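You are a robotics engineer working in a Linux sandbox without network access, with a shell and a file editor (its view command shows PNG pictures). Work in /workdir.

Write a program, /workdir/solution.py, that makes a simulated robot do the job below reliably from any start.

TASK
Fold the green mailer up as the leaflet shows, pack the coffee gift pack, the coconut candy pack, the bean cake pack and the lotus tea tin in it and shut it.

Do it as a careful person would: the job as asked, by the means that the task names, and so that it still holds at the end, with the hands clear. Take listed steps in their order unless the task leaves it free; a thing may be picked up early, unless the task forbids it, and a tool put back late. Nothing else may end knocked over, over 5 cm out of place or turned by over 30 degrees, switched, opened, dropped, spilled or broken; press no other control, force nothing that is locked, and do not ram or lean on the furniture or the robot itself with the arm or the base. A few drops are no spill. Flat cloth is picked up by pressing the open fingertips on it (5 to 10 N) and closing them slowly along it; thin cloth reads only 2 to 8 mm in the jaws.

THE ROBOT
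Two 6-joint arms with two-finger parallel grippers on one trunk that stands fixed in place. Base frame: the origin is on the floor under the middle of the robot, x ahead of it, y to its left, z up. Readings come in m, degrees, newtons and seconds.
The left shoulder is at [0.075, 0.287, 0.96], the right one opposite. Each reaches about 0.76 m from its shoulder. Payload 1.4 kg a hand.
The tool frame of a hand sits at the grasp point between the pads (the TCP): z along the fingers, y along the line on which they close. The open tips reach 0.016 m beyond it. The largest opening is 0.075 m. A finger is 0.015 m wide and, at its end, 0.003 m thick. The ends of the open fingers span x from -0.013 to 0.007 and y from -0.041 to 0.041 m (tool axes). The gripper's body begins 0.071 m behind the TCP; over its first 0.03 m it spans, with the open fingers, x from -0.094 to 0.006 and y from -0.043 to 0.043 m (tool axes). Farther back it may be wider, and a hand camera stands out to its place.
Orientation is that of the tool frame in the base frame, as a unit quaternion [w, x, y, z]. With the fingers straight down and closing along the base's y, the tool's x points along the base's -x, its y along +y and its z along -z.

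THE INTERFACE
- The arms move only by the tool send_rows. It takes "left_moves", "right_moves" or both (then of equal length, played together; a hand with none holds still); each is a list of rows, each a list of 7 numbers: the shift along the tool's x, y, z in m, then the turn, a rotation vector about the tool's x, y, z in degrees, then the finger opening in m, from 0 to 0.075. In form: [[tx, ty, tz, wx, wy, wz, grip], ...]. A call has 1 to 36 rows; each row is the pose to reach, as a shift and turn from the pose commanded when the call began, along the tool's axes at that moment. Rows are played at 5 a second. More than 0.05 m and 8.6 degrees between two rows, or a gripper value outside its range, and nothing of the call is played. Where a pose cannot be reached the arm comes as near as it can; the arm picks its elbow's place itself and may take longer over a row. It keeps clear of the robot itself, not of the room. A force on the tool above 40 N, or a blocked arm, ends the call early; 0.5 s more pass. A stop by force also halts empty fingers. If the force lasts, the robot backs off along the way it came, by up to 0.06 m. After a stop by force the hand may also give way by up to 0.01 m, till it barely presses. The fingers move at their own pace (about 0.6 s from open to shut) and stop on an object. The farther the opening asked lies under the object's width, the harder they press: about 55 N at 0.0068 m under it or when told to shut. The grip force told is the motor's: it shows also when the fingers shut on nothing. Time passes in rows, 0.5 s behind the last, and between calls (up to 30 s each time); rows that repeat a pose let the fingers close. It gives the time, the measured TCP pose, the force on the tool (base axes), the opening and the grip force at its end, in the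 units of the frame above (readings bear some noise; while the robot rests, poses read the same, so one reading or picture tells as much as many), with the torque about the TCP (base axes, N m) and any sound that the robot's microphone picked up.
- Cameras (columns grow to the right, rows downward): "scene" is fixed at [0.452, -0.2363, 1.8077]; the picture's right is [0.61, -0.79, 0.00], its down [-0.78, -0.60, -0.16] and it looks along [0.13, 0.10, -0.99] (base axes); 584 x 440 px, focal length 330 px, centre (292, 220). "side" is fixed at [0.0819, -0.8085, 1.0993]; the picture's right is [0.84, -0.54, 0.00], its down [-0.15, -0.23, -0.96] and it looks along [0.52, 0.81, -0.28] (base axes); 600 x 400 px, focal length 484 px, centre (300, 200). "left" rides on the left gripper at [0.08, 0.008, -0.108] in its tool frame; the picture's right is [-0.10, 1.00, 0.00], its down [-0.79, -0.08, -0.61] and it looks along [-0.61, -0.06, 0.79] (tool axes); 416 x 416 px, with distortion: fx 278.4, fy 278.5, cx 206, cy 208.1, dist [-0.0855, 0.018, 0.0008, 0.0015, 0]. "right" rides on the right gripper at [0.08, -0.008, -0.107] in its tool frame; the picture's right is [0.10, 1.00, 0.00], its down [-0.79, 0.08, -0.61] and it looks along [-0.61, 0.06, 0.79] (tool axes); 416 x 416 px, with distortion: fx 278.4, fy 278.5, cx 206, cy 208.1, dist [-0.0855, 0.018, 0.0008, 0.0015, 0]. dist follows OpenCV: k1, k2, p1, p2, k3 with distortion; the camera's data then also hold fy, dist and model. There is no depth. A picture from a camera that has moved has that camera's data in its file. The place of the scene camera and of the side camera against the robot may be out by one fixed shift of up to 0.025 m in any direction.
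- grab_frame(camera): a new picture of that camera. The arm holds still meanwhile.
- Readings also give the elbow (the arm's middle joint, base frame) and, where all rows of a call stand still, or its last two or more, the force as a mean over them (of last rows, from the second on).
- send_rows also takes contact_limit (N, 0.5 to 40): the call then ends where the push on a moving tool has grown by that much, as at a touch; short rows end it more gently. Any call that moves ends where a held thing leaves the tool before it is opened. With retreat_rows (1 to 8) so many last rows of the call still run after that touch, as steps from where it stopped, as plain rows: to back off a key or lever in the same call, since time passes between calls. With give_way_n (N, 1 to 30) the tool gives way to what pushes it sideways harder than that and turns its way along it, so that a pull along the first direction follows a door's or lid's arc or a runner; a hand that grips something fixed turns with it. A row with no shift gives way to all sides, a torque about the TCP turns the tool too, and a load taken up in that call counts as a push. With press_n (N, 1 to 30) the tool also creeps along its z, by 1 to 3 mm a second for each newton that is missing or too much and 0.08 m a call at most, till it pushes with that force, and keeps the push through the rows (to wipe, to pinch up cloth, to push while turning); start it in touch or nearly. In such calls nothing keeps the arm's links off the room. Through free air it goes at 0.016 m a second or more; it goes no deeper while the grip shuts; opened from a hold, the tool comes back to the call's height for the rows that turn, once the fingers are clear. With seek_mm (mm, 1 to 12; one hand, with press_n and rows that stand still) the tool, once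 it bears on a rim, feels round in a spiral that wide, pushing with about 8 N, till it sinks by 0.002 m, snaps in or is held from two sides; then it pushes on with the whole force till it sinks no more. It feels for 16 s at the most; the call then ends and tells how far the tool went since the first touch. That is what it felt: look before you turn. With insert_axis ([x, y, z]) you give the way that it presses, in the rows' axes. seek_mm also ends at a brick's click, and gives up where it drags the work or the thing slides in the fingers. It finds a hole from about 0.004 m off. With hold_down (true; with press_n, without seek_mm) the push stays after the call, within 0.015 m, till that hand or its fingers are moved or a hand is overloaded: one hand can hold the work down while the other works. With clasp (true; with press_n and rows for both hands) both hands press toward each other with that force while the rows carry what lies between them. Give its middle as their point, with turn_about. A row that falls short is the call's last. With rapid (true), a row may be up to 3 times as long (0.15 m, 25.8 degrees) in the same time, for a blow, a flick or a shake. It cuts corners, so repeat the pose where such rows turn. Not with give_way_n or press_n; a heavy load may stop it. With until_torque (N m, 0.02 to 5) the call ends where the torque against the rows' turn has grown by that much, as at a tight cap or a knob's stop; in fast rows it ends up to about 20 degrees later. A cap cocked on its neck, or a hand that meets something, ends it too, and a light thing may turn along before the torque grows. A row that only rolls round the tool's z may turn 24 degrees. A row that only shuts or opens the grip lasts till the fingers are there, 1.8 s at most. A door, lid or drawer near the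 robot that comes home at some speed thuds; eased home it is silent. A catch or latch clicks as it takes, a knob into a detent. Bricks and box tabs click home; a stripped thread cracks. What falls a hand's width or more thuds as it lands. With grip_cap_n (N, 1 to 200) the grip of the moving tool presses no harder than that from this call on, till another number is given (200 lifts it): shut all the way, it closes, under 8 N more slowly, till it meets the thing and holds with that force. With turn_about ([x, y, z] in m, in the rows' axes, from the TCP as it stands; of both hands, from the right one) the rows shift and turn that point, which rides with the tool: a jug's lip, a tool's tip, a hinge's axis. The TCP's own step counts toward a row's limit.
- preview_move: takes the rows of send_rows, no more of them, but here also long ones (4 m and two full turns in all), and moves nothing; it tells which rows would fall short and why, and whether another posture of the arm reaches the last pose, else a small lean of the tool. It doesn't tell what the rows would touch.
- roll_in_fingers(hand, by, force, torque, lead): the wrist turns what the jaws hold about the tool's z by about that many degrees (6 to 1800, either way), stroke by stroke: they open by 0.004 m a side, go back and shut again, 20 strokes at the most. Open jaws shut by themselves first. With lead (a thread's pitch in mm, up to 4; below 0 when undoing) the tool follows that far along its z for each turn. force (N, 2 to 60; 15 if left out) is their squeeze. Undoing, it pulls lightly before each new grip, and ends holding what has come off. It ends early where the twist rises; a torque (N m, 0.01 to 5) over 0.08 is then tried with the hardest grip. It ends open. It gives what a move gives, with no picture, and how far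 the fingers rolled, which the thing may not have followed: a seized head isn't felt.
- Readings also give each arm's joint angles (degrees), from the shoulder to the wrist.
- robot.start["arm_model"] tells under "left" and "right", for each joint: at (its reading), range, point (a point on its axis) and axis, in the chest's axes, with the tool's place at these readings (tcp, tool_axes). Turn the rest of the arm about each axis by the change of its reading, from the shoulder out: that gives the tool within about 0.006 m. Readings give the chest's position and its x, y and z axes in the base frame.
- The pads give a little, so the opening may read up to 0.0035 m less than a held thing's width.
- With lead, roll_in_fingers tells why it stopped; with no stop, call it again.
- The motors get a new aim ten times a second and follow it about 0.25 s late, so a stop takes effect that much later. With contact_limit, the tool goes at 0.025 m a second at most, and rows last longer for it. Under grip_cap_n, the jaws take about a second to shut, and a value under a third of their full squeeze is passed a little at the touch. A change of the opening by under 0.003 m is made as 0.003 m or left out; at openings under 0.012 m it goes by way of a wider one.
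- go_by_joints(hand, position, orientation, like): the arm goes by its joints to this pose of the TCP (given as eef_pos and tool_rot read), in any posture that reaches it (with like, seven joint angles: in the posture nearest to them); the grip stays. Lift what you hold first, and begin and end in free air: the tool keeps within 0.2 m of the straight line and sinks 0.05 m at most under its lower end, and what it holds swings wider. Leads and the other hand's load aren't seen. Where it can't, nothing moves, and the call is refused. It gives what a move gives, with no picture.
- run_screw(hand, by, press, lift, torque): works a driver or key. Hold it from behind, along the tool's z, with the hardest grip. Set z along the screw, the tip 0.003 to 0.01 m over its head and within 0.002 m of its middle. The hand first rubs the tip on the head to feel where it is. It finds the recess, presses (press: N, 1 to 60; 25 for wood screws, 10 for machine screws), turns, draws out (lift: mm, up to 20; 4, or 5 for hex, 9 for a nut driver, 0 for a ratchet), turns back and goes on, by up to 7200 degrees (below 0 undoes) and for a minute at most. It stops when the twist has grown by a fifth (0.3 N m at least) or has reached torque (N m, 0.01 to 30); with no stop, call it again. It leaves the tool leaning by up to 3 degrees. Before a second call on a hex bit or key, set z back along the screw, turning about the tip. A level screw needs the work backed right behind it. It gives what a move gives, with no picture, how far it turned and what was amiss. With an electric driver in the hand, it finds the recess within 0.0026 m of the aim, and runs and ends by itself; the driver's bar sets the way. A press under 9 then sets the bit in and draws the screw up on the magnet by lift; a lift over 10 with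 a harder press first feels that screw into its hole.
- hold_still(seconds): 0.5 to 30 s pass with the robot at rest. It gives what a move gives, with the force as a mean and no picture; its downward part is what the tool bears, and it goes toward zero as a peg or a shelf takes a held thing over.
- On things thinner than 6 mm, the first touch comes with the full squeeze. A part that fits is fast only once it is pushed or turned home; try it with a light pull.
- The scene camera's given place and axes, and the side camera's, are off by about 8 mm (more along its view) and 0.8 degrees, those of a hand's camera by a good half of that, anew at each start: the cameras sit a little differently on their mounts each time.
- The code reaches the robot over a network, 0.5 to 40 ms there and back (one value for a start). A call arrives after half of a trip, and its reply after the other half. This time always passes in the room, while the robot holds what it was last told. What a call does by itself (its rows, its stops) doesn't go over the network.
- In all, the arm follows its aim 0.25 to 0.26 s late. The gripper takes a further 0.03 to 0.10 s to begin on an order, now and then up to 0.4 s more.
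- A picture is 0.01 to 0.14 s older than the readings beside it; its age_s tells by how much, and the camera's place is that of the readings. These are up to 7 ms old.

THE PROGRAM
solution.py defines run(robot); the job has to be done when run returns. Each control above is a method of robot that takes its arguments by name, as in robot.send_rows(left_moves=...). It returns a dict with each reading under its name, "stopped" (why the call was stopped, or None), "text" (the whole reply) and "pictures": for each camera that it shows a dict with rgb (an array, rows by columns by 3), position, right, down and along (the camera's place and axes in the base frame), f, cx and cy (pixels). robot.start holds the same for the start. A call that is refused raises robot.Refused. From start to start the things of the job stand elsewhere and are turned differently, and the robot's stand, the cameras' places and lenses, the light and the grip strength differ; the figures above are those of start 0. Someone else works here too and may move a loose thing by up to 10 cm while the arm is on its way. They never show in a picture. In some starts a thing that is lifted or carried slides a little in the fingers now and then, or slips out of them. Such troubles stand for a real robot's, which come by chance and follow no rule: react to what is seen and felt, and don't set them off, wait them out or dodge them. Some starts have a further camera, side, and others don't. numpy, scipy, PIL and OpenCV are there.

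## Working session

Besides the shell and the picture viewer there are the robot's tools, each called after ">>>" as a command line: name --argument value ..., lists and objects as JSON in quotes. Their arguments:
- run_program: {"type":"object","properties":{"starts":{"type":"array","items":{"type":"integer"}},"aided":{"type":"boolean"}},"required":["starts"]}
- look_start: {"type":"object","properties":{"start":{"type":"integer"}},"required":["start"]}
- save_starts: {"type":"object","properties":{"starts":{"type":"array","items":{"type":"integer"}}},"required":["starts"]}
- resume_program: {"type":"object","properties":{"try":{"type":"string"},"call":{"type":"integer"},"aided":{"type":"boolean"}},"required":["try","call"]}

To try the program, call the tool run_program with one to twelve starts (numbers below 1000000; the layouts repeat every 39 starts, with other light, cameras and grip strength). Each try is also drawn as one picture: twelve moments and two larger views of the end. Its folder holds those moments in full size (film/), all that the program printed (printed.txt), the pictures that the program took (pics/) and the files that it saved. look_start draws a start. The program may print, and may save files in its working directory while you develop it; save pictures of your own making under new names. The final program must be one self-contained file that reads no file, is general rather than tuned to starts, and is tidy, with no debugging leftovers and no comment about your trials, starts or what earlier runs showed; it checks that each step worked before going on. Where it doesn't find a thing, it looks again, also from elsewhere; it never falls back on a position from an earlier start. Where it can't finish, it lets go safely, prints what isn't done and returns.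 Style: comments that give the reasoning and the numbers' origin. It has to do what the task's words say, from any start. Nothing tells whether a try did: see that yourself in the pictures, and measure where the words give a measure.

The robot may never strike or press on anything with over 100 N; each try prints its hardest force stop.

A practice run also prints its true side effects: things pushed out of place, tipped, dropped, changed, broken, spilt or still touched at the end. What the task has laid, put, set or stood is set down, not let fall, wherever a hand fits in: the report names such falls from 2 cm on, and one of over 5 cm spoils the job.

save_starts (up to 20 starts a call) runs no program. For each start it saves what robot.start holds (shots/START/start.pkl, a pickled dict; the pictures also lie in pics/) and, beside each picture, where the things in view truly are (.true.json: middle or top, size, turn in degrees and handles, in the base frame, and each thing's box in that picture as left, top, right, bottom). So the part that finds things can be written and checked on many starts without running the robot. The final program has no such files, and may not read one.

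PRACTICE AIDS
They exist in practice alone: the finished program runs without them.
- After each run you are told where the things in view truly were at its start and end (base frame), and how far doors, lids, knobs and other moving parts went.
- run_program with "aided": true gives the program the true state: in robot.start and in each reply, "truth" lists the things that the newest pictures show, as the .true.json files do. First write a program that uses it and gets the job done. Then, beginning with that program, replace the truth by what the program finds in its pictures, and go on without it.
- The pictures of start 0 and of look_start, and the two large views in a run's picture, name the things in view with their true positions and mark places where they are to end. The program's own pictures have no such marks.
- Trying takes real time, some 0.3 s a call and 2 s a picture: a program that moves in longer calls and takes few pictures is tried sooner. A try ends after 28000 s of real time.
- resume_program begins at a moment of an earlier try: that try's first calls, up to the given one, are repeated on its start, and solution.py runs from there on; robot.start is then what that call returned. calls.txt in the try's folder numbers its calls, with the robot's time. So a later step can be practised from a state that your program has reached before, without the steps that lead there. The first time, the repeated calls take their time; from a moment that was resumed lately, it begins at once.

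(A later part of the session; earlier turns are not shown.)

>>> run_program --starts '[48,49,50,52,54,55,58,21,22]' --aided true

```text
start 48: the program ran to its end; ended at 925 s after 552 calls; force stops 0; side effects: none; picture: runs/091_start48/film.png
truly, at the start (base frame, m): green mailer middle [0.36, 0.017, 0.721], turned -73.0 degrees; coffee gift pack middle [0.335, 0.316, 0.731], turned -89.0 degrees; green mailer inside top [0.364, 0.018, 0.723], turned -73.0 degrees; coconut candy pack middle [0.348, -0.378, 0.729], turned -113.0 degrees; bean cake pack middle [0.453, 0.277, 0.729], turned -89.0 degrees; lotus tea tin middle [0.455, -0.338, 0.73], turned -8.0 degrees; green mailer left outer wall middle [0.322, 0.144, 0.721], turned to -0.0 degrees (shut 90.0, open 0.0); green mailer right front ear middle [0.315, -0.127, 0.721], turned to -0.0 degrees (shut 90.0, open 0.0); green mailer left wall top middle [0.313, 0.175, 0.721], turned to 0.0 degrees (shut 90.0, open 0.0); green mailer left front ear middle [0.244, 0.112, 0.721], turned to -0.0 degrees (shut 90.0, open 0.0); green mailer left inner wall middle [0.304, 0.205, 0.721], turned to 0.0 degrees (shut 90.0, open 0.0); green mailer right outer wall middle [0.398, -0.11, 0.721], turned to -0.0 degrees (shut 90.0, open 0.0); green mailer left back ear middle [0.405, 0.16, 0.721], turned to 0.0 degrees (shut 90.0, open 0.0); green mailer front wall middle [0.279, -0.008, 0.721], turned to 0.0 degrees (shut 90.0, open 0.0); green mailer right wall top middle [0.408, -0.141, 0.721], turned to 0.0 degrees (shut 90.0, open 0.0); green mailer right inner wall middle [0.417, -0.172, 0.721], turned to 0.0 degrees (shut 90.0, open 0.0)
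truly, at the end (base frame, m): green mailer middle [0.375, -0.009, 0.721], turned -93.0 degrees; coffee gift pack middle [0.385, 0.048, 0.734], turned 173.0 degrees; green mailer inside top [0.379, -0.01, 0.723], turned -93.0 degrees; coconut candy pack middle [0.374, -0.072, 0.732], turned 177.0 degrees; bean cake pack middle [0.352, -0.01, 0.732], turned -91.0 degrees; lotus tea tin middle [0.399, -0.014, 0.733], turned -10.0 degrees; green mailer right wall top middle [0.369, -0.109, 0.78], turned to 81.7 degrees (shut 90.0, open 0.0); green mailer left wall top middle [0.381, 0.091, 0.78], turned to 80.9 degrees (shut 90.0, open 0.0); green mailer left front ear middle [0.349, 0.093, 0.749], turned to 89.5 degrees (shut 90.0, open 0.0); green mailer right front ear middle [0.337, -0.107, 0.749], turned to 89.5 degrees (shut 90.0, open 0.0); green mailer right lid wing middle [0.37, -0.102, 0.756], turned to 89.0 degrees (shut 90.0, open 0.0); green mailer right outer wall middle [0.369, -0.113, 0.751], turned to 89.6 degrees (shut 90.0, open 0.0); green mailer left lid wing middle [0.381, 0.082, 0.756], turned to 90.6 degrees (shut 90.0, open 0.0); green mailer right inner wall middle [0.369, -0.106, 0.752], turned to 97.5 degrees (shut 90.0, open 0.0); green mailer left outer wall middle [0.381, 0.094, 0.751], turned to 89.6 degrees (shut 90.0, open 0.0); green mailer left inner wall middle [0.381, 0.087, 0.752], turned to 98.3 degrees (shut 90.0, open 0.0)
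truly, parts that move: green mailer left outer wall turns from 90 (shut) to 0 (open) degrees: -0 at the start, -0 to 90.5 on the way, 89.6 at the end; green mailer right front ear turns from 90 (shut) to 0 (open) degrees: -0 at the start, -27.4 to 168.6 on the way, 89.5 at the end; green mailer left wall top turns from 90 (shut) to 0 (open) degrees: 0 at the start, 0 to 98.3 on the way, 80.9 at the end; green mailer left front ear turns from 90 (shut) to 0 (open) degrees: -0 at the start, -10.9 to 168.9 on the way, 89.5 at the end; green mailer left inner wall turns from 90 (shut) to 0 (open) degrees: 0 at the start, 0 to 110.7 on the way, 98.3 at the end; green mailer right outer wall turns from 90 (shut) to 0 (open) degrees: -0 at the start, -0 to 90.6 on the way, 89.6 at the end; green mailer left back ear turns from 90 (shut) to 0 (open) degrees: 0 at the start, -20.9 to 168 on the way, 89.5 at the end; green mailer front wall turns from 90 (shut) to 0 (open) degrees: 0 at the start, 0 to 149.2 on the way, 89.2 at the end
Setback: the lotus tea tin met something on its way.

start 49: the program ran to its end; ended at 832 s after 505 calls; force stops 0; side effects: none; picture: runs/091_start49/film.png
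truly, at the start (base frame, m): green mailer middle [0.432, -0.094, 0.721], turned -74.0 degrees; coffee gift pack middle [0.368, 0.29, 0.731], turned -78.0 degrees; green mailer inside top [0.436, -0.093, 0.723], turned -74.0 degrees; coconut candy pack middle [0.358, -0.335, 0.729], turned -73.0 degrees; bean cake pack middle [0.481, 0.275, 0.729], turned -93.0 degrees; lotus tea tin middle [0.503, -0.366, 0.73], turned 0.0 degrees; green mailer right front ear middle [0.387, -0.237, 0.721], turned to -0.0 degrees (shut 90.0, open 0.0); green mailer front wall middle [0.35, -0.118, 0.721], turned to 0.0 degrees (shut 90.0, open 0.0); green mailer left inner wall middle [0.377, 0.095, 0.721], turned to 0.0 degrees (shut 90.0, open 0.0); green mailer left wall top middle [0.386, 0.064, 0.721], turned to 0.0 degrees (shut 90.0, open 0.0); green mailer left front ear middle [0.316, 0.002, 0.721], turned to -0.0 degrees (shut 90.0, open 0.0); green mailer left outer wall middle [0.395, 0.033, 0.721], turned to -0.0 degrees (shut 90.0, open 0.0); green mailer right outer wall middle [0.47, -0.221, 0.721], turned to -0.0 degrees (shut 90.0, open 0.0); green mailer right wall top middle [0.479, -0.252, 0.721], turned to 0.0 degrees (shut 90.0, open 0.0); green mailer right inner wall middle [0.488, -0.282, 0.721], turned to 0.0 degrees (shut 90.0, open 0.0); green mailer left back ear middle [0.478, 0.05, 0.721], turned to 0.0 degrees (shut 90.0, open 0.0)
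truly, at the end (base frame, m): green mailer middle [0.371, -0.006, 0.721], turned -91.0 degrees; coffee gift pack middle [0.378, 0.055, 0.734], turned -7.0 degrees; green mailer inside top [0.375, -0.006, 0.723], turned -91.0 degrees; coconut candy pack middle [0.374, -0.07, 0.732], turned 3.0 degrees; bean cake pack middle [0.352, -0.007, 0.732], turned -86.0 degrees; lotus tea tin middle [0.396, -0.01, 0.733], turned -3.0 degrees; green mailer left wall top middle [0.373, 0.095, 0.78], turned to 81.7 degrees (shut 90.0, open 0.0); green mailer right wall top middle [0.369, -0.106, 0.78], turned to 80.4 degrees (shut 90.0, open 0.0); green mailer left front ear middle [0.341, 0.095, 0.75], turned to 89.5 degrees (shut 90.0, open 0.0); green mailer right front ear middle [0.337, -0.105, 0.75], turned to 89.5 degrees (shut 90.0, open 0.0); green mailer left lid wing middle [0.373, 0.086, 0.756], turned to 90.5 degrees (shut 90.0, open 0.0); green mailer left outer wall middle [0.373, 0.098, 0.751], turned to 89.6 degrees (shut 90.0, open 0.0); green mailer right lid wing middle [0.37, -0.098, 0.756], turned to 89.0 degrees (shut 90.0, open 0.0); green mailer left inner wall middle [0.373, 0.091, 0.752], turned to 97.5 degrees (shut 90.0, open 0.0); green mailer right outer wall middle [0.369, -0.109, 0.751], turned to 89.6 degrees (shut 90.0, open 0.0); green mailer right inner wall middle [0.369, -0.102, 0.752], turned to 98.8 degrees (shut 90.0, open 0.0)
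truly, parts that move: green mailer right front ear turns from 90 (shut) to 0 (open) degrees: -0 at the start, -28.2 to 167.9 on the way, 89.5 at the end; green mailer front wall turns from 90 (shut) to 0 (open) degrees: 0 at the start, 0 to 149.8 on the way, 89.1 at the end; green mailer left inner wall turns from 90 (shut) to 0 (open) degrees: 0 at the start, 0 to 115.9 on the way, 97.5 at the end; green mailer left wall top turns from 90 (shut) to 0 (open) degrees: 0 at the start, 0 to 98.5 on the way, 81.7 at the end; green mailer left front ear turns from 90 (shut) to 0 (open) degrees: -0 at the start, -11.6 to 168.4 on the way, 89.5 at the end; green mailer left outer wall turns from 90 (shut) to 0 (open) degrees: -0 at the start, -0 to 90.5 on the way, 89.6 at the end; green mailer right outer wall turns from 90 (shut) to 0 (open) degrees: -0 at the start, -0 to 90.6 on the way, 89.6 at the end; green mailer right wall top turns from 90 (shut) to 0 (open) degrees: 0 at the start, 0 to 97.8 on the way, 80.4 at the end

start 50: the program ran to its end; ended at 1334 s after 836 calls; force stops 0; side effects: none; picture: runs/091_start50/film.png
truly, at the start (base frame, m): green mailer middle [0.313, -0.11, 0.721], turned -98.0 degrees; coffee gift pack middle [0.26, 0.202, 0.731], turned -83.0 degrees; green mailer inside top [0.316, -0.11, 0.723], turned -98.0 degrees; coconut candy pack middle [0.274, -0.424, 0.729], turned -76.0 degrees; bean cake pack middle [0.386, 0.17, 0.729], turned -97.0 degrees; lotus tea tin middle [0.377, -0.438, 0.73], turned -4.0 degrees; green mailer left front ear middle [0.247, 0.026, 0.721], turned to -0.0 degrees (shut 90.0, open 0.0); green mailer left outer wall middle [0.332, 0.022, 0.721], turned to -0.0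 degrees (shut 90.0, open 0.0); green mailer left wall top middle [0.336, 0.054, 0.721], turned to 0.0 degrees (shut 90.0, open 0.0); green mailer right outer wall middle [0.293, -0.241, 0.721], turned to -0.0 degrees (shut 90.0, open 0.0); green mailer right wall top middle [0.289, -0.273, 0.721], turned to 0.0 degrees (shut 90.0, open 0.0); green mailer front wall middle [0.228, -0.097, 0.721], turned to 0.0 degrees (shut 90.0, open 0.0); green mailer left inner wall middle [0.341, 0.085, 0.721], turned to 0.0 degrees (shut 90.0, open 0.0); green mailer right inner wall middle [0.284, -0.304, 0.721], turned to 0.0 degrees (shut 90.0, open 0.0); green mailer right back ear middle [0.378, -0.245, 0.721], turned to 0.0 degrees (shut 90.0, open 0.0); green mailer right front ear middle [0.211, -0.221, 0.721], turned to -0.0 degrees (shut 90.0, open 0.0)
truly, at the end (base frame, m): green mailer middle [0.384, -0.143, 0.721], turned -90.0 degrees; coffee gift pack middle [0.393, -0.083, 0.734], turned -6.0 degrees; green mailer inside top [0.388, -0.143, 0.723], turned -90.0 degrees; coconut candy pack middle [0.274, -0.424, 0.729], turned -76.0 degrees; bean cake pack middle [0.386, 0.17, 0.729], turned -97.0 degrees; lotus tea tin middle [0.377, -0.438, 0.73], turned -4.0 degrees; green mailer tuck flap middle [0.446, -0.143, 0.915], turned to -1.0 degrees (shut 90.0, open 0.0); green mailer left lid wing middle [0.443, -0.03, 0.835], turned to -1.8 degrees (shut 90.0, open 0.0); green mailer lid middle [0.443, -0.143, 0.834], turned to -0.8 degrees (shut 90.0, open 0.0); green mailer left wall top middle [0.384, -0.043, 0.78], turned to 81.2 degrees (shut 90.0, open 0.0); green mailer left inner wall middle [0.384, -0.047, 0.752], turned to 98.0 degrees (shut 90.0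, open 0.0); green mailer left front ear middle [0.352, -0.043, 0.75], turned to 89.5 degrees (shut 90.0, open 0.0); green mailer left outer wall middle [0.384, -0.04, 0.751], turned to 89.6 degrees (shut 90.0, open 0.0); green mailer left back ear middle [0.416, -0.043, 0.75], turned to 89.5 degrees (shut 90.0, open 0.0); green mailer front wall middle [0.327, -0.144, 0.75], turned to 89.1 degrees (shut 90.0, open 0.0); green mailer back wall middle [0.441, -0.143, 0.751], turned to 89.2 degrees (shut 90.0, open 0.0)
truly, parts that move: green mailer left front ear turns from 90 (shut) to 0 (open) degrees: -0 at the start, -11.2 to 168.6 on the way, 89.5 at the end; green mailer left outer wall turns from 90 (shut) to 0 (open) degrees: -0 at the start, -0.1 to 90.5 on the way, 89.6 at the end; green mailer left wall top turns from 90 (shut) to 0 (open) degrees: 0 at the start, 0 to 98.3 on the way, 81.2 at the end; green mailer right outer wall turns from 90 (shut) to 0 (open) degrees: -0 at the start, -0 to 90.6 on the way, 89.5 at the end; green mailer right wall top turns from 90 (shut) to 0 (open) degrees: 0 at the start, 0 to 97.8 on the way, 83 at the end; green mailer front wall turns from 90 (shut) to 0 (open) degrees: 0 at the start, 0 to 149.3 on the way, 89.1 at the end; green mailer left inner wall turns from 90 (shut) to 0 (open) degrees: 0 at the start, 0 to 119.7 on the way, 98 at the end; green mailer right inner wall turns from 90 (shut) to 0 (open) degrees: 0 at the start, 0 to 118.1 on the way, 96.2 at the end
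Setback: the coconut candy pack is not to be seen.
Setback: the coconut candy pack is not to be seen.
Setback: the coconut candy pack is not to be seen.
Setback: the coconut candy pack is not to be seen.
Setback: the coconut candy pack is not to be seen.
Setback: the coconut candy pack is not to be seen.
Setback: the coconut candy pack is not to be seen.
Setback: the coconut candy pack is not to be seen.
Setback: the coconut candy pack is not to be seen.
Setback: the coconut candy pack is not to be seen.
Setback: the coconut candy pack is not to be seen.
Setback: the coconut candy pack is not to be seen.
Setback: the coconut candy pack is not to be seen.
Setback: the coconut candy pack is not to be seen.
Setback: the coconut candy pack is not to be seen.
Setback: the coconut candy pack is not to be seen.
Setback: the coconut candy pack is not to be seen.
Setback: the coconut candy pack is not to be seen.
Setback: the coconut candy pack is not to be seen.

start 52: the program ran to its end; ended at 868 s after 537 calls; force stops 0; side effects: none; picture: runs/091_start52/film.png
truly, at the start (base frame, m): green mailer middle [0.418, 0.02, 0.721], turned -73.0 degrees; coffee gift pack middle [0.38, 0.309, 0.731], turned -88.0 degrees; green mailer inside top [0.421, 0.021, 0.723], turned -73.0 degrees; coconut candy pack middle [0.368, -0.346, 0.729], turned -67.0 degrees; bean cake pack middle [0.482, 0.301, 0.729], turned -57.0 degrees; lotus tea tin middle [0.506, -0.377, 0.73], turned -9.0 degrees; green mailer right front ear middle [0.373, -0.124, 0.721], turned to -0.0 degrees (shut 90.0, open 0.0); green mailer right outer wall middle [0.456, -0.107, 0.721], turned to -0.0 degrees (shut 90.0, open 0.0); green mailer right wall top middle [0.465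, -0.138, 0.721], turned to 0.0 degrees (shut 90.0, open 0.0); green mailer right inner wall middle [0.474, -0.168, 0.721], turned to 0.0 degrees (shut 90.0, open 0.0); green mailer left front ear middle [0.301, 0.115, 0.721], turned to -0.0 degrees (shut 90.0, open 0.0); green mailer front wall middle [0.336, -0.005, 0.721], turned to 0.0 degrees (shut 90.0, open 0.0); green mailer left wall top middle [0.37, 0.178, 0.721], turned to 0.0 degrees (shut 90.0, open 0.0); green mailer left inner wall middle [0.361, 0.208, 0.721], turned to 0.0 degrees (shut 90.0, open 0.0); green mailer left outer wall middle [0.379, 0.147, 0.721], turned to -0.0 degrees (shut 90.0, open 0.0); green mailer right back ear middle [0.534, -0.075, 0.721], turned to 0.0 degrees (shut 90.0, open 0.0)
truly, at the end (base frame, m): green mailer middle [0.382, 0.005, 0.721], turned -92.0 degrees; coffee gift pack middle [0.389, 0.062, 0.734], turned -8.0 degrees; green mailer inside top [0.386, 0.005, 0.723], turned -92.0 degrees; coconut candy pack middle [0.385, -0.06, 0.732], turned 3.0 degrees; bean cake pack middle [0.364, 0.003, 0.732], turned -92.0 degrees; lotus tea tin middle [0.409, 0.001, 0.733], turned -10.0 degrees; green mailer right wall top middle [0.378, -0.095, 0.78], turned to 80.6 degrees (shut 90.0, open 0.0); green mailer left wall top middle [0.385, 0.105, 0.78], turned to 80.3 degrees (shut 90.0, open 0.0); green mailer left front ear middle [0.353, 0.106, 0.75], turned to 89.5 degrees (shut 90.0, open 0.0); green mailer right front ear middle [0.346, -0.094, 0.75], turned to 89.5 degrees (shut 90.0, open 0.0); green mailer right lid wing middle [0.379, -0.087, 0.756], turned to 89.0 degrees (shut 90.0, open 0.0); green mailer left lid wing middle [0.385, 0.098, 0.756],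 turned to 89.0 degrees (shut 90.0, open 0.0); green mailer right outer wall middle [0.378, -0.098, 0.751], turned to 89.6 degrees (shut 90.0, open 0.0); green mailer right inner wall middle [0.378, -0.091, 0.752], turned to 98.6 degrees (shut 90.0, open 0.0); green mailer left outer wall middle [0.385, 0.109, 0.751], turned to 89.6 degrees (shut 90.0, open 0.0); green mailer left inner wall middle [0.385, 0.102, 0.752], turned to 98.9 degrees (shut 90.0, open 0.0)
truly, parts that move: green mailer right front ear turns from 90 (shut) to 0 (open) degrees: -0 at the start, -27.8 to 168.9 on the way, 89.5 at the end; green mailer right outer wall turns from 90 (shut) to 0 (open) degrees: -0 at the start, -0 to 90.6 on the way, 89.6 at the end; green mailer right wall top turns from 90 (shut) to 0 (open) degrees: 0 at the start, 0 to 98.3 on the way, 80.6 at the end; green mailer right inner wall turns from 90 (shut) to 0 (open) degrees: 0 at the start, 0 to 119.2 on the way, 98.6 at the end; green mailer left front ear turns from 90 (shut) to 0 (open) degrees: -0 at the start, -11 to 168.1 on the way, 89.5 at the end; green mailer front wall turns from 90 (shut) to 0 (open) degrees: 0 at the start, 0 to 149.4 on the way, 89.1 at the end; green mailer left wall top turns from 90 (shut) to 0 (open) degrees: 0 at the start, 0 to 98.1 on the way, 80.3 at the end; green mailer left inner wall turns from 90 (shut) to 0 (open) degrees: 0 at the start, 0 to 119.1 on the way, 98.9 at the end
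Setback: the bean cake pack slipped out of the fingers.

start 54: the program ran to its end; ended at 842 s after 515 calls; force stops 0; side effects: none; picture: runs/091_start54/film.png
truly, at the start (base frame, m): green mailer middle [0.412, -0.059, 0.721], turned -74.0 degrees; coffee gift pack middle [0.361, 0.232, 0.731], turned -72.0 degrees; green mailer inside top [0.416, -0.058, 0.723], turned -74.0 degrees; coconut candy pack middle [0.359, -0.424, 0.729], turned -121.0 degrees; bean cake pack middle [0.501, 0.232, 0.729], turned -106.0 degrees; lotus tea tin middle [0.51, -0.43, 0.73], turned 18.0 degrees; green mailer right front ear middle [0.365, -0.202, 0.721], turned to -0.0 degrees (shut 90.0, open 0.0); green mailer left wall top middle [0.367, 0.099, 0.721], turned to 0.0 degrees (shut 90.0, open 0.0); green mailer left inner wall middle [0.358, 0.13, 0.721], turned to 0.0 degrees (shut 90.0, open 0.0); green mailer left outer wall middle [0.376, 0.068, 0.721], turned to -0.0 degrees (shut 90.0, open 0.0); green mailer left front ear middle [0.297, 0.038, 0.721], turned to -0.0 degrees (shut 90.0, open 0.0); green mailer right outer wall middle [0.448, -0.187, 0.721], turned to -0.0 degrees (shut 90.0, open 0.0); green mailer right wall top middle [0.457, -0.218, 0.721], turned to 0.0 degrees (shut 90.0, open 0.0); green mailer front wall middle [0.33, -0.083, 0.721], turned to 0.0 degrees (shut 90.0, open 0.0); green mailer left back ear middle [0.459, 0.084, 0.721], turned to 0.0 degrees (shut 90.0, open 0.0); green mailer right inner wall middle [0.466, -0.248, 0.721], turned to 0.0 degrees (shut 90.0, open 0.0)
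truly, at the end (base frame, m): green mailer middle [0.385, -0.002, 0.721], turned -93.0 degrees; coffee gift pack middle [0.395, 0.057, 0.734], turned -8.0 degrees; green mailer inside top [0.389, -0.002, 0.723], turned -93.0 degrees; coconut candy pack middle [0.383, -0.067, 0.732], turned 180.0 degrees; bean cake pack middle [0.367, -0.004, 0.732], turned -91.0 degrees; lotus tea tin middle [0.409, -0.008, 0.733], turned 18.0 degrees; green mailer left wall top middle [0.39, 0.098, 0.78], turned to 81.4 degrees (shut 90.0, open 0.0); green mailer right wall top middle [0.38, -0.102, 0.78], turned to 80.5 degrees (shut 90.0, open 0.0); green mailer left front ear middle [0.358, 0.1, 0.75], turned to 89.5 degrees (shut 90.0, open 0.0); green mailer right front ear middle [0.348, -0.1, 0.75], turned to 89.5 degrees (shut 90.0, open 0.0); green mailer left lid wing middle [0.39, 0.09, 0.756], turned to 90.0 degrees (shut 90.0, open 0.0); green mailer right lid wing middle [0.381, -0.094, 0.756], turned to 89.0 degrees (shut 90.0, open 0.0); green mailer left outer wall middle [0.39, 0.102, 0.751], turned to 89.6 degrees (shut 90.0, open 0.0); green mailer left inner wall middle [0.39, 0.095, 0.752], turned to 97.8 degrees (shut 90.0, open 0.0); green mailer right outer wall middle [0.38, -0.105, 0.751], turned to 89.6 degrees (shut 90.0, open 0.0); green mailer right inner wall middle [0.38, -0.098, 0.752], turned to 98.7 degrees (shut 90.0, open 0.0)
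truly, parts that move: green mailer right front ear turns from 90 (shut) to 0 (open) degrees: -0 at the start, -28.3 to 167.6 on the way, 89.5 at the end; green mailer left wall top turns from 90 (shut) to 0 (open) degrees: 0 at the start, 0 to 98.4 on the way, 81.4 at the end; green mailer left inner wall turns from 90 (shut) to 0 (open) degrees: 0 at the start, 0 to 117.2 on the way, 97.8 at the end; green mailer left outer wall turns from 90 (shut) to 0 (open) degrees: -0 at the start, -0 to 90.5 on the way, 89.6 at the end; green mailer left front ear turns from 90 (shut) to 0 (open) degrees: -0 at the start, -11.6 to 168.9 on the way, 89.5 at the end; green mailer right outer wall turns from 90 (shut) to 0 (open) degrees: -0 at the start, -0 to 90.6 on the way, 89.6 at the end; green mailer right wall top turns from 90 (shut) to 0 (open) degrees: 0 at the start, -0.1 to 98.2 on the way, 80.5 at the end; green mailer front wall turns from 90 (shut) to 0 (open) degrees: 0 at the start, 0 to 149.8 on the way, 89.1 at the end

start 55: the program ran to its end; ended at 609 s after 371 calls; force stops 0; side effects: none; picture: runs/091_start55/film.png
truly, at the start (base frame, m): green mailer middle [0.448, -0.095, 0.721], turned -105.0 degrees; coffee gift pack middle [0.451, 0.262, 0.731], turned -125.0 degrees; green mailer inside top [0.451, -0.096, 0.723], turned -105.0 degrees; coconut candy pack middle [0.439, -0.404, 0.729], turned -112.0 degrees; bean cake pack middle [0.563, 0.231, 0.729], turned -81.0 degrees; lotus tea tin middle [0.549, -0.389, 0.73], turned 12.0 degrees; green mailer left front ear middle [0.4, 0.048, 0.721], turned to -0.0 degrees (shut 90.0, open 0.0); green mailer left wall top middle [0.491, 0.064, 0.721], turned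 to 0.0 degrees (shut 90.0, open 0.0); green mailer left outer wall middle [0.483, 0.033, 0.721], turned to -0.0 degrees (shut 90.0, open 0.0); green mailer left inner wall middle [0.5, 0.095, 0.721], turned to 0.0 degrees (shut 90.0, open 0.0); green mailer front wall middle [0.365, -0.072, 0.721], turned to 0.0 degrees (shut 90.0, open 0.0); green mailer right front ear middle [0.333, -0.193, 0.721], turned to -0.0 degrees (shut 90.0, open 0.0); green mailer right outer wall middle [0.412, -0.222, 0.721], turned to -0.0 degrees (shut 90.0, open 0.0); green mailer right wall top middle [0.404, -0.254, 0.721], turned to 0.0 degrees (shut 90.0, open 0.0); green mailer right inner wall middle [0.395, -0.284, 0.721], turned to 0.0 degrees (shut 90.0, open 0.0); green mailer left back ear middle [0.562, 0.003, 0.721], turned to 0.0 degrees (shut 90.0, open 0.0)
truly, at the end (base frame, m): green mailer middle [0.425, -0.117, 0.721], turned -90.0 degrees; coffee gift pack middle [0.451, 0.262, 0.731], turned -125.0 degrees; green mailer inside top [0.429, -0.118, 0.723], turned -90.0 degrees; coconut candy pack middle [0.439, -0.404, 0.729], turned -112.0 degrees; bean cake pack middle [0.563, 0.231, 0.729], turned -81.0 degrees; lotus tea tin middle [0.549, -0.389, 0.73], turned 12.0 degrees; green mailer tuck flap middle [0.489, -0.118, 0.915], turned to -1.0 degrees (shut 90.0, open 0.0); green mailer left lid wing middle [0.484, -0.005, 0.835], turned to 7.1 degrees (shut 90.0, open 0.0); green mailer right lid wing middle [0.494, -0.229, 0.835], turned to -24.6 degrees (shut 90.0, open 0.0); green mailer right front ear middle [0.392, -0.218, 0.75], turned to 87.3 degrees (shut 90.0, open 0.0); green mailer left front ear middle [0.393, -0.016, 0.75], turned to 87.0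 degrees (shut 90.0, open 0.0); green mailer lid middle [0.486, -0.118, 0.834], turned to 1.0 degrees (shut 90.0, open 0.0); green mailer right back ear middle [0.457, -0.22, 0.75], turned to 84.7 degrees (shut 90.0, open 0.0); green mailer front wall middle [0.367, -0.117, 0.75], turned to 87.6 degrees (shut 90.0, open 0.0); green mailer left inner wall middle [0.426, 0.079, 0.722], turned to 0.0 degrees (shut 90.0, open 0.0); green mailer left wall top middle [0.426, 0.047, 0.722], turned to 0.0 degrees (shut 90.0, open 0.0)
truly, parts that move: green mailer left front ear turns from 90 (shut) to 0 (open) degrees: -0 at the start, -17.8 to 169.2 on the way, 87 at the end; green mailer left wall top turns from 90 (shut) to 0 (open) degrees: 0 at the start, 0 to 0.1 on the way, 0 at the end; green mailer left outer wall turns from 90 (shut) to 0 (open) degrees: -0 at the start, -0 to 0.7 on the way, 0.1 at the end; green mailer left inner wall turns from 90 (shut) to 0 (open) degrees: 0 at the start, 0 to 0 on the way, 0 at the end; green mailer front wall turns from 90 (shut) to 0 (open) degrees: 0 at the start, 0 to 152.3 on the way, 87.6 at the end; green mailer right front ear turns from 90 (shut) to 0 (open) degrees: -0 at the start, -38.4 to 168.7 on the way, 87.3 at the end; green mailer right outer wall turns from 90 (shut) to 0 (open) degrees: -0 at the start, -0 to 0.5 on the way, 0.1 at the end; green mailer right wall top turns from 90 (shut) to 0 (open) degrees: 0 at the start, -0.1 to 0 on the way, -0 at the end
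Setback: the right hand cannot reach where it is needed.
Setback: the right hand cannot reach where it is needed.
Setback: the right hand cannot reach where it is needed.
Setback: the right hand cannot reach where it is needed.

start 58: the program ran to its end; ended at 848 s after 516 calls; force stops 0; side effects: none; picture: runs/091_start58/film.png
truly, at the start (base frame, m): green mailer middle [0.372, -0.105, 0.721], turned -69.0 degrees; coffee gift pack middle [0.343, 0.313, 0.731], turned -73.0 degrees; green mailer inside top [0.375, -0.103, 0.723], turned -69.0 degrees; coconut candy pack middle [0.336, -0.35, 0.729], turned -109.0 degrees; bean cake pack middle [0.471, 0.273, 0.729], turned -108.0 degrees; lotus tea tin middle [0.448, -0.377, 0.73], turned -3.0 degrees; green mailer right front ear middle [0.337, -0.251, 0.721], turned to -0.0 degrees (shut 90.0, open 0.0); green mailer right wall top middle [0.43, -0.259, 0.721], turned to 0.0 degrees (shut 90.0, open 0.0); green mailer right outer wall middle [0.418, -0.229, 0.721], turned to -0.0 degrees (shut 90.0, open 0.0); green mailer right inner wall middle [0.441, -0.289, 0.721], turned to 0.0 degrees (shut 90.0, open 0.0); green mailer left inner wall middle [0.302, 0.079, 0.721], turned to 0.0 degrees (shut 90.0, open 0.0); green mailer left wall top middle [0.313, 0.05, 0.721], turned to 0.0 degrees (shut 90.0, open 0.0); green mailer left outer wall middle [0.325, 0.019, 0.721], turned to -0.0 degrees (shut 90.0, open 0.0); green mailer left front ear middle [0.249, -0.018, 0.721], turned to -0.0 degrees (shut 90.0, open 0.0); green mailer front wall middle [0.292, -0.135, 0.721], turned to 0.0 degrees (shut 90.0, open 0.0); green mailer right back ear middle [0.494, -0.192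, 0.721], turned to 0.0 degrees (shut 90.0, open 0.0)
truly, at the end (base frame, m): green mailer middle [0.381, 0.0, 0.721], turned -90.0 degrees; coffee gift pack middle [0.387, 0.059, 0.734], turned -7.0 degrees; green mailer inside top [0.385, 0.0, 0.723], turned -90.0 degrees; coconut candy pack middle [0.388, -0.064, 0.732], turned -177.0 degrees; bean cake pack middle [0.362, -0.002, 0.732], turned -90.0 degrees; lotus tea tin middle [0.41, -0.004, 0.733], turned -1.0 degrees; green mailer left wall top middle [0.382, 0.1, 0.78], turned to 82.3 degrees (shut 90.0, open 0.0); green mailer right wall top middle [0.381, -0.1, 0.78], turned to 85.5 degrees (shut 90.0, open 0.0); green mailer left front ear middle [0.35, 0.1, 0.75], turned to 89.5 degrees (shut 90.0, open 0.0); green mailer right front ear middle [0.349, -0.1, 0.75], turned to 89.5 degrees (shut 90.0, open 0.0); green mailer left lid wing middle [0.382, 0.092, 0.756], turned to 89.0 degrees (shut 90.0, open 0.0); green mailer left outer wall middle [0.382, 0.104, 0.751], turned to 89.6 degrees (shut 90.0, open 0.0); green mailer left inner wall middle [0.382, 0.096, 0.752], turned to 96.9 degrees (shut 90.0, open 0.0); green mailer right lid wing middle [0.381, -0.092, 0.756], turned to 90.5 degrees (shut 90.0, open 0.0); green mailer right outer wall middle [0.381, -0.104, 0.751], turned to 89.5 degrees (shut 90.0, open 0.0); green mailer right inner wall middle [0.381, -0.096, 0.752], turned to 93.8 degrees (shut 90.0, open 0.0)
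truly, parts that move: green mailer right front ear turns from 90 (shut) to 0 (open) degrees: -0 at the start, -28.1 to 169.2 on the way, 89.5 at the end; green mailer right wall top turns from 90 (shut) to 0 (open) degrees: 0 at the start, 0 to 97.9 on the way, 85.5 at the end; green mailer right outer wall turns from 90 (shut) to 0 (open) degrees: -0 at the start, -0 to 90.6 on the way, 89.5 at the end; green mailer right inner wall turns from 90 (shut) to 0 (open) degrees: 0 at the start, 0 to 115.6 on the way, 93.8 at the end; green mailer left inner wall turns from 90 (shut) to 0 (open) degrees: 0 at the start, 0 to 111 on the way, 96.9 at the end; green mailer left wall top turns from 90 (shut) to 0 (open) degrees: 0 at the start, 0 to 98.5 on the way, 82.3 at the end; green mailer left outer wall turns from 90 (shut) to 0 (open) degrees: -0 at the start, -0 to 90.5 on the way, 89.6 at the end; green mailer left front ear turns from 90 (shut) to 0 (open) degrees: -0 at the start, -11.6 to 167.6 on the way, 89.5 at the end

start 21: the program ran to its end; ended at 893 s after 543 calls; force stops 0; side effects: none; picture: runs/091_start21/film.png
truly, at the start (base frame, m): green mailer middle [0.419, -0.024, 0.721], turned -108.0 degrees; coffee gift pack middle [0.379, 0.317, 0.731], turned -73.0 degrees; green mailer inside top [0.423, -0.026, 0.723], turned -108.0 degrees; coconut candy pack middle [0.388, -0.333, 0.729], turned -100.0 degrees; bean cake pack middle [0.504, 0.304, 0.729], turned -77.0 degrees; lotus tea tin middle [0.502, -0.331, 0.73], turned -24.0 degrees; green mailer left front ear middle [0.378, 0.12, 0.721], turned to -0.0 degrees (shut 90.0, open 0.0); green mailer right front ear middle [0.301, -0.117, 0.721], turned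 to -0.0 degrees (shut 90.0, open 0.0); green mailer right wall top middle [0.368, -0.181, 0.721], turned to 0.0 degrees (shut 90.0, open 0.0); green mailer front wall middle [0.338, 0.002, 0.721], turned to 0.0 degrees (shut 90.0, open 0.0); green mailer right outer wall middle [0.378, -0.15, 0.721], turned to -0.0 degrees (shut 90.0, open 0.0); green mailer right inner wall middle [0.358, -0.211, 0.721], turned to 0.0 degrees (shut 90.0, open 0.0); green mailer left outer wall middle [0.461, 0.102, 0.721], turned to -0.0 degrees (shut 90.0, open 0.0); green mailer left wall top middle [0.471, 0.132, 0.721], turned to 0.0 degrees (shut 90.0, open 0.0); green mailer left inner wall middle [0.481, 0.163, 0.721], turned to 0.0 degrees (shut 90.0, open 0.0); green mailer right back ear middle [0.461, -0.169, 0.721], turned to 0.0 degrees (shut 90.0, open 0.0)
truly, at the end (base frame, m): green mailer middle [0.375, 0.002, 0.721], turned -91.0 degrees; coffee gift pack middle [0.387, 0.06, 0.734], turned -6.0 degrees; green mailer inside top [0.379, 0.002, 0.723], turned -91.0 degrees; coconut candy pack middle [0.375, -0.062, 0.732], turned -180.0 degrees; bean cake pack middle [0.357, -0.001, 0.732], turned -90.0 degrees; lotus tea tin middle [0.4, -0.002, 0.733], turned -25.0 degrees; green mailer right wall top middle [0.373, -0.098, 0.78], turned to 82.5 degrees (shut 90.0, open 0.0); green mailer left wall top middle [0.378, 0.103, 0.78], turned to 81.2 degrees (shut 90.0, open 0.0); green mailer left front ear middle [0.346, 0.103, 0.75], turned to 89.5 degrees (shut 90.0, open 0.0); green mailer right front ear middle [0.341, -0.097, 0.75], turned to 89.5 degrees (shut 90.0, open 0.0); green mailer right lid wing middle [0.373, -0.09, 0.756], turned to 89.0 degrees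 (shut 90.0, open 0.0); green mailer left lid wing middle [0.378, 0.095, 0.756], turned to 89.0 degrees (shut 90.0, open 0.0); green mailer right outer wall middle [0.373, -0.101, 0.751], turned to 89.6 degrees (shut 90.0, open 0.0); green mailer right inner wall middle [0.373, -0.094, 0.752], turned to 96.7 degrees (shut 90.0, open 0.0); green mailer left outer wall middle [0.378, 0.106, 0.751], turned to 89.6 degrees (shut 90.0, open 0.0); green mailer left inner wall middle [0.377, 0.099, 0.752], turned to 98.0 degrees (shut 90.0, open 0.0)
truly, parts that move: green mailer left front ear turns from 90 (shut) to 0 (open) degrees: -0 at the start, -11.9 to 169.7 on the way, 89.5 at the end; green mailer right front ear turns from 90 (shut) to 0 (open) degrees: -0 at the start, -28.4 to 168.7 on the way, 89.5 at the end; green mailer right wall top turns from 90 (shut) to 0 (open) degrees: 0 at the start, -0.1 to 98.1 on the way, 82.5 at the end; green mailer front wall turns from 90 (shut) to 0 (open) degrees: 0 at the start, 0 to 149.8 on the way, 89.2 at the end; green mailer right outer wall turns from 90 (shut) to 0 (open) degrees: -0 at the start, -0 to 90.6 on the way, 89.6 at the end; green mailer right inner wall turns from 90 (shut) to 0 (open) degrees: 0 at the start, -0.1 to 110.3 on the way, 96.7 at the end; green mailer left outer wall turns from 90 (shut) to 0 (open) degrees: -0 at the start, -0 to 90.6 on the way, 89.6 at the end; green mailer left wall top turns from 90 (shut) to 0 (open) degrees: 0 at the start, 0 to 98.4 on the way, 81.2 at the end
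Setback: the jaws missed the bean cake pack.

start 22: the program ran to its end; ended at 936 s after 570 calls; force stops 0; side effects: none; picture: runs/091_start22/film.png
truly, at the start (base frame, m): green mailer middle [0.431, -0.02, 0.721], turned -107.0 degrees; coffee gift pack middle [0.418, 0.337, 0.731], turned -104.0 degrees; green mailer inside top [0.435, -0.021, 0.723], turned -107.0 degrees; coconut candy pack middle [0.442, -0.324, 0.729], turned -84.0 degrees; bean cake pack middle [0.558, 0.362, 0.729], turned -64.0 degrees; lotus tea tin middle [0.566, -0.304, 0.73], turned -21.0 degrees; green mailer right front ear middle [0.314, -0.115, 0.721], turned to -0.0 degrees (shut 90.0, open 0.0); green mailer left front ear middle [0.387, 0.124, 0.721], turned to -0.0 degrees (shut 90.0, open 0.0); green mailer right outer wall middle [0.393, -0.147, 0.721], turned to -0.0 degrees (shut 90.0, open 0.0); green mailer right wall top middle [0.383, -0.178, 0.721], turned to 0.0 degrees (shut 90.0, open 0.0); green mailer left outer wall middle [0.47, 0.107, 0.721], turned to -0.0 degrees (shut 90.0, open 0.0); green mailer left wall top middle [0.479, 0.137, 0.721], turned to 0.0 degrees (shut 90.0, open 0.0); green mailer right inner wall middle [0.374, -0.208, 0.721], turned to 0.0 degrees (shut 90.0, open 0.0); green mailer front wall middle [0.35, 0.005, 0.721], turned to 0.0 degrees (shut 90.0, open 0.0); green mailer left inner wall middle [0.488, 0.168, 0.721], turned to 0.0 degrees (shut 90.0, open 0.0); green mailer right back ear middle [0.475, -0.164, 0.721], turned to 0.0 degrees (shut 90.0, open 0.0)
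truly, at the end (base frame, m): green mailer middle [0.382, 0.005, 0.721], turned -91.0 degrees; coffee gift pack middle [0.393, 0.063, 0.734], turned 174.0 degrees; green mailer inside top [0.386, 0.005, 0.723], turned -91.0 degrees; coconut candy pack middle [0.388, -0.062, 0.732], turned 0.0 degrees; bean cake pack middle [0.36, 0.002, 0.732], turned -90.0 degrees; lotus tea tin middle [0.408, 0.0, 0.733], turned -18.0 degrees; green mailer left wall top middle [0.383, 0.105, 0.78], turned to 82.1 degrees (shut 90.0, open 0.0); green mailer right wall top middle [0.381, -0.095, 0.78], turned to 80.3 degrees (shut 90.0, open 0.0); green mailer left front ear middle [0.351, 0.105, 0.75], turned to 89.5 degrees (shut 90.0, open 0.0); green mailer right front ear middle [0.349, -0.095, 0.75], turned to 89.5 degrees (shut 90.0, open 0.0); green mailer left lid wing middle [0.384, 0.097, 0.756], turned to 89.0 degrees (shut 90.0, open 0.0); green mailer left outer wall middle [0.383, 0.108, 0.751], turned to 89.6 degrees (shut 90.0, open 0.0); green mailer left inner wall middle [0.383, 0.101, 0.752], turned to 97.1 degrees (shut 90.0, open 0.0); green mailer right lid wing middle [0.382, -0.087, 0.756], turned to 90.4 degrees (shut 90.0, open 0.0); green mailer right outer wall middle [0.381, -0.099, 0.751], turned to 89.6 degrees (shut 90.0, open 0.0); green mailer right inner wall middle [0.381, -0.092, 0.752], turned to 98.9 degrees (shut 90.0, open 0.0)
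truly, parts that move: green mailer right front ear turns from 90 (shut) to 0 (open) degrees: -0 at the start, -11.3 to 168.7 on the way, 89.5 at the end; green mailer left front ear turns from 90 (shut) to 0 (open) degrees: -0 at the start, -27.8 to 169.3 on the way, 89.5 at the end; green mailer right outer wall turns from 90 (shut) to 0 (open) degrees: -0 at the start, -0 to 90.4 on the way, 89.6 at the end; green mailer right wall top turns from 90 (shut) to 0 (open) degrees: 0 at the start, 0 to 98.4 on the way, 80.3 at the end; green mailer left outer wall turns from 90 (shut) to 0 (open) degrees: -0 at the start, -0.1 to 90.6 on the way, 89.6 at the end; green mailer left wall top turns from 90 (shut) to 0 (open) degrees: 0 at the start, 0 to 97.8 on the way, 82.1 at the end; green mailer right inner wall turns from 90 (shut) to 0 (open) degrees: 0 at the start, 0 to 119 on the way, 98.9 at the end; green mailer front wall turns from 90 (shut) to 0 (open) degrees: 0 at the start, 0 to 149.6 on the way, 89.2 at the end
Setback: the jaws missed the coconut candy pack.
Setback: the coconut candy pack slipped out of the fingers.
```

```bash
cd /workdir; cat dev/g.sh; wc -l src/*.py; dev/g.sh 091_start50 'candy|coco' 30 220
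```

```text
#!/bin/bash
# g.sh RUN from-regex lines [width]
sed -n "/$2/,\$p" /workdir/runs/$1/out.txt | sed -E 's/ (rt|lt|ri|li|ro|lo|lw|rw|back|front|[lr][fb]e)=(8[0-9]|9[0-9])//g; s/\| est\(.*//; s/ t0\)/)/g; s/ +/ /g; s/^ ?([0-9]+) [0-9]+s/\1/; s/array//g; s/(\.[0-9])[0-9]{4,}/\1/g' | grep -vE '^ +~|^ +\^|^checkpoint|press 1(38|43|47)|^Traceback|try: exp|in run$|in experiment$' | head -${3:-40} | cut -c1-${4:-150}
   174 src/a_geo.py
    72 src/b_box.py
   297 src/c_body.py
   208 src/d_see.py
   139 src/e_cal.py
   553 src/f_fold.py
   385 src/g_goods.py
   210 src/h_lid.py
   125 src/i_run.py
  2163 total
```

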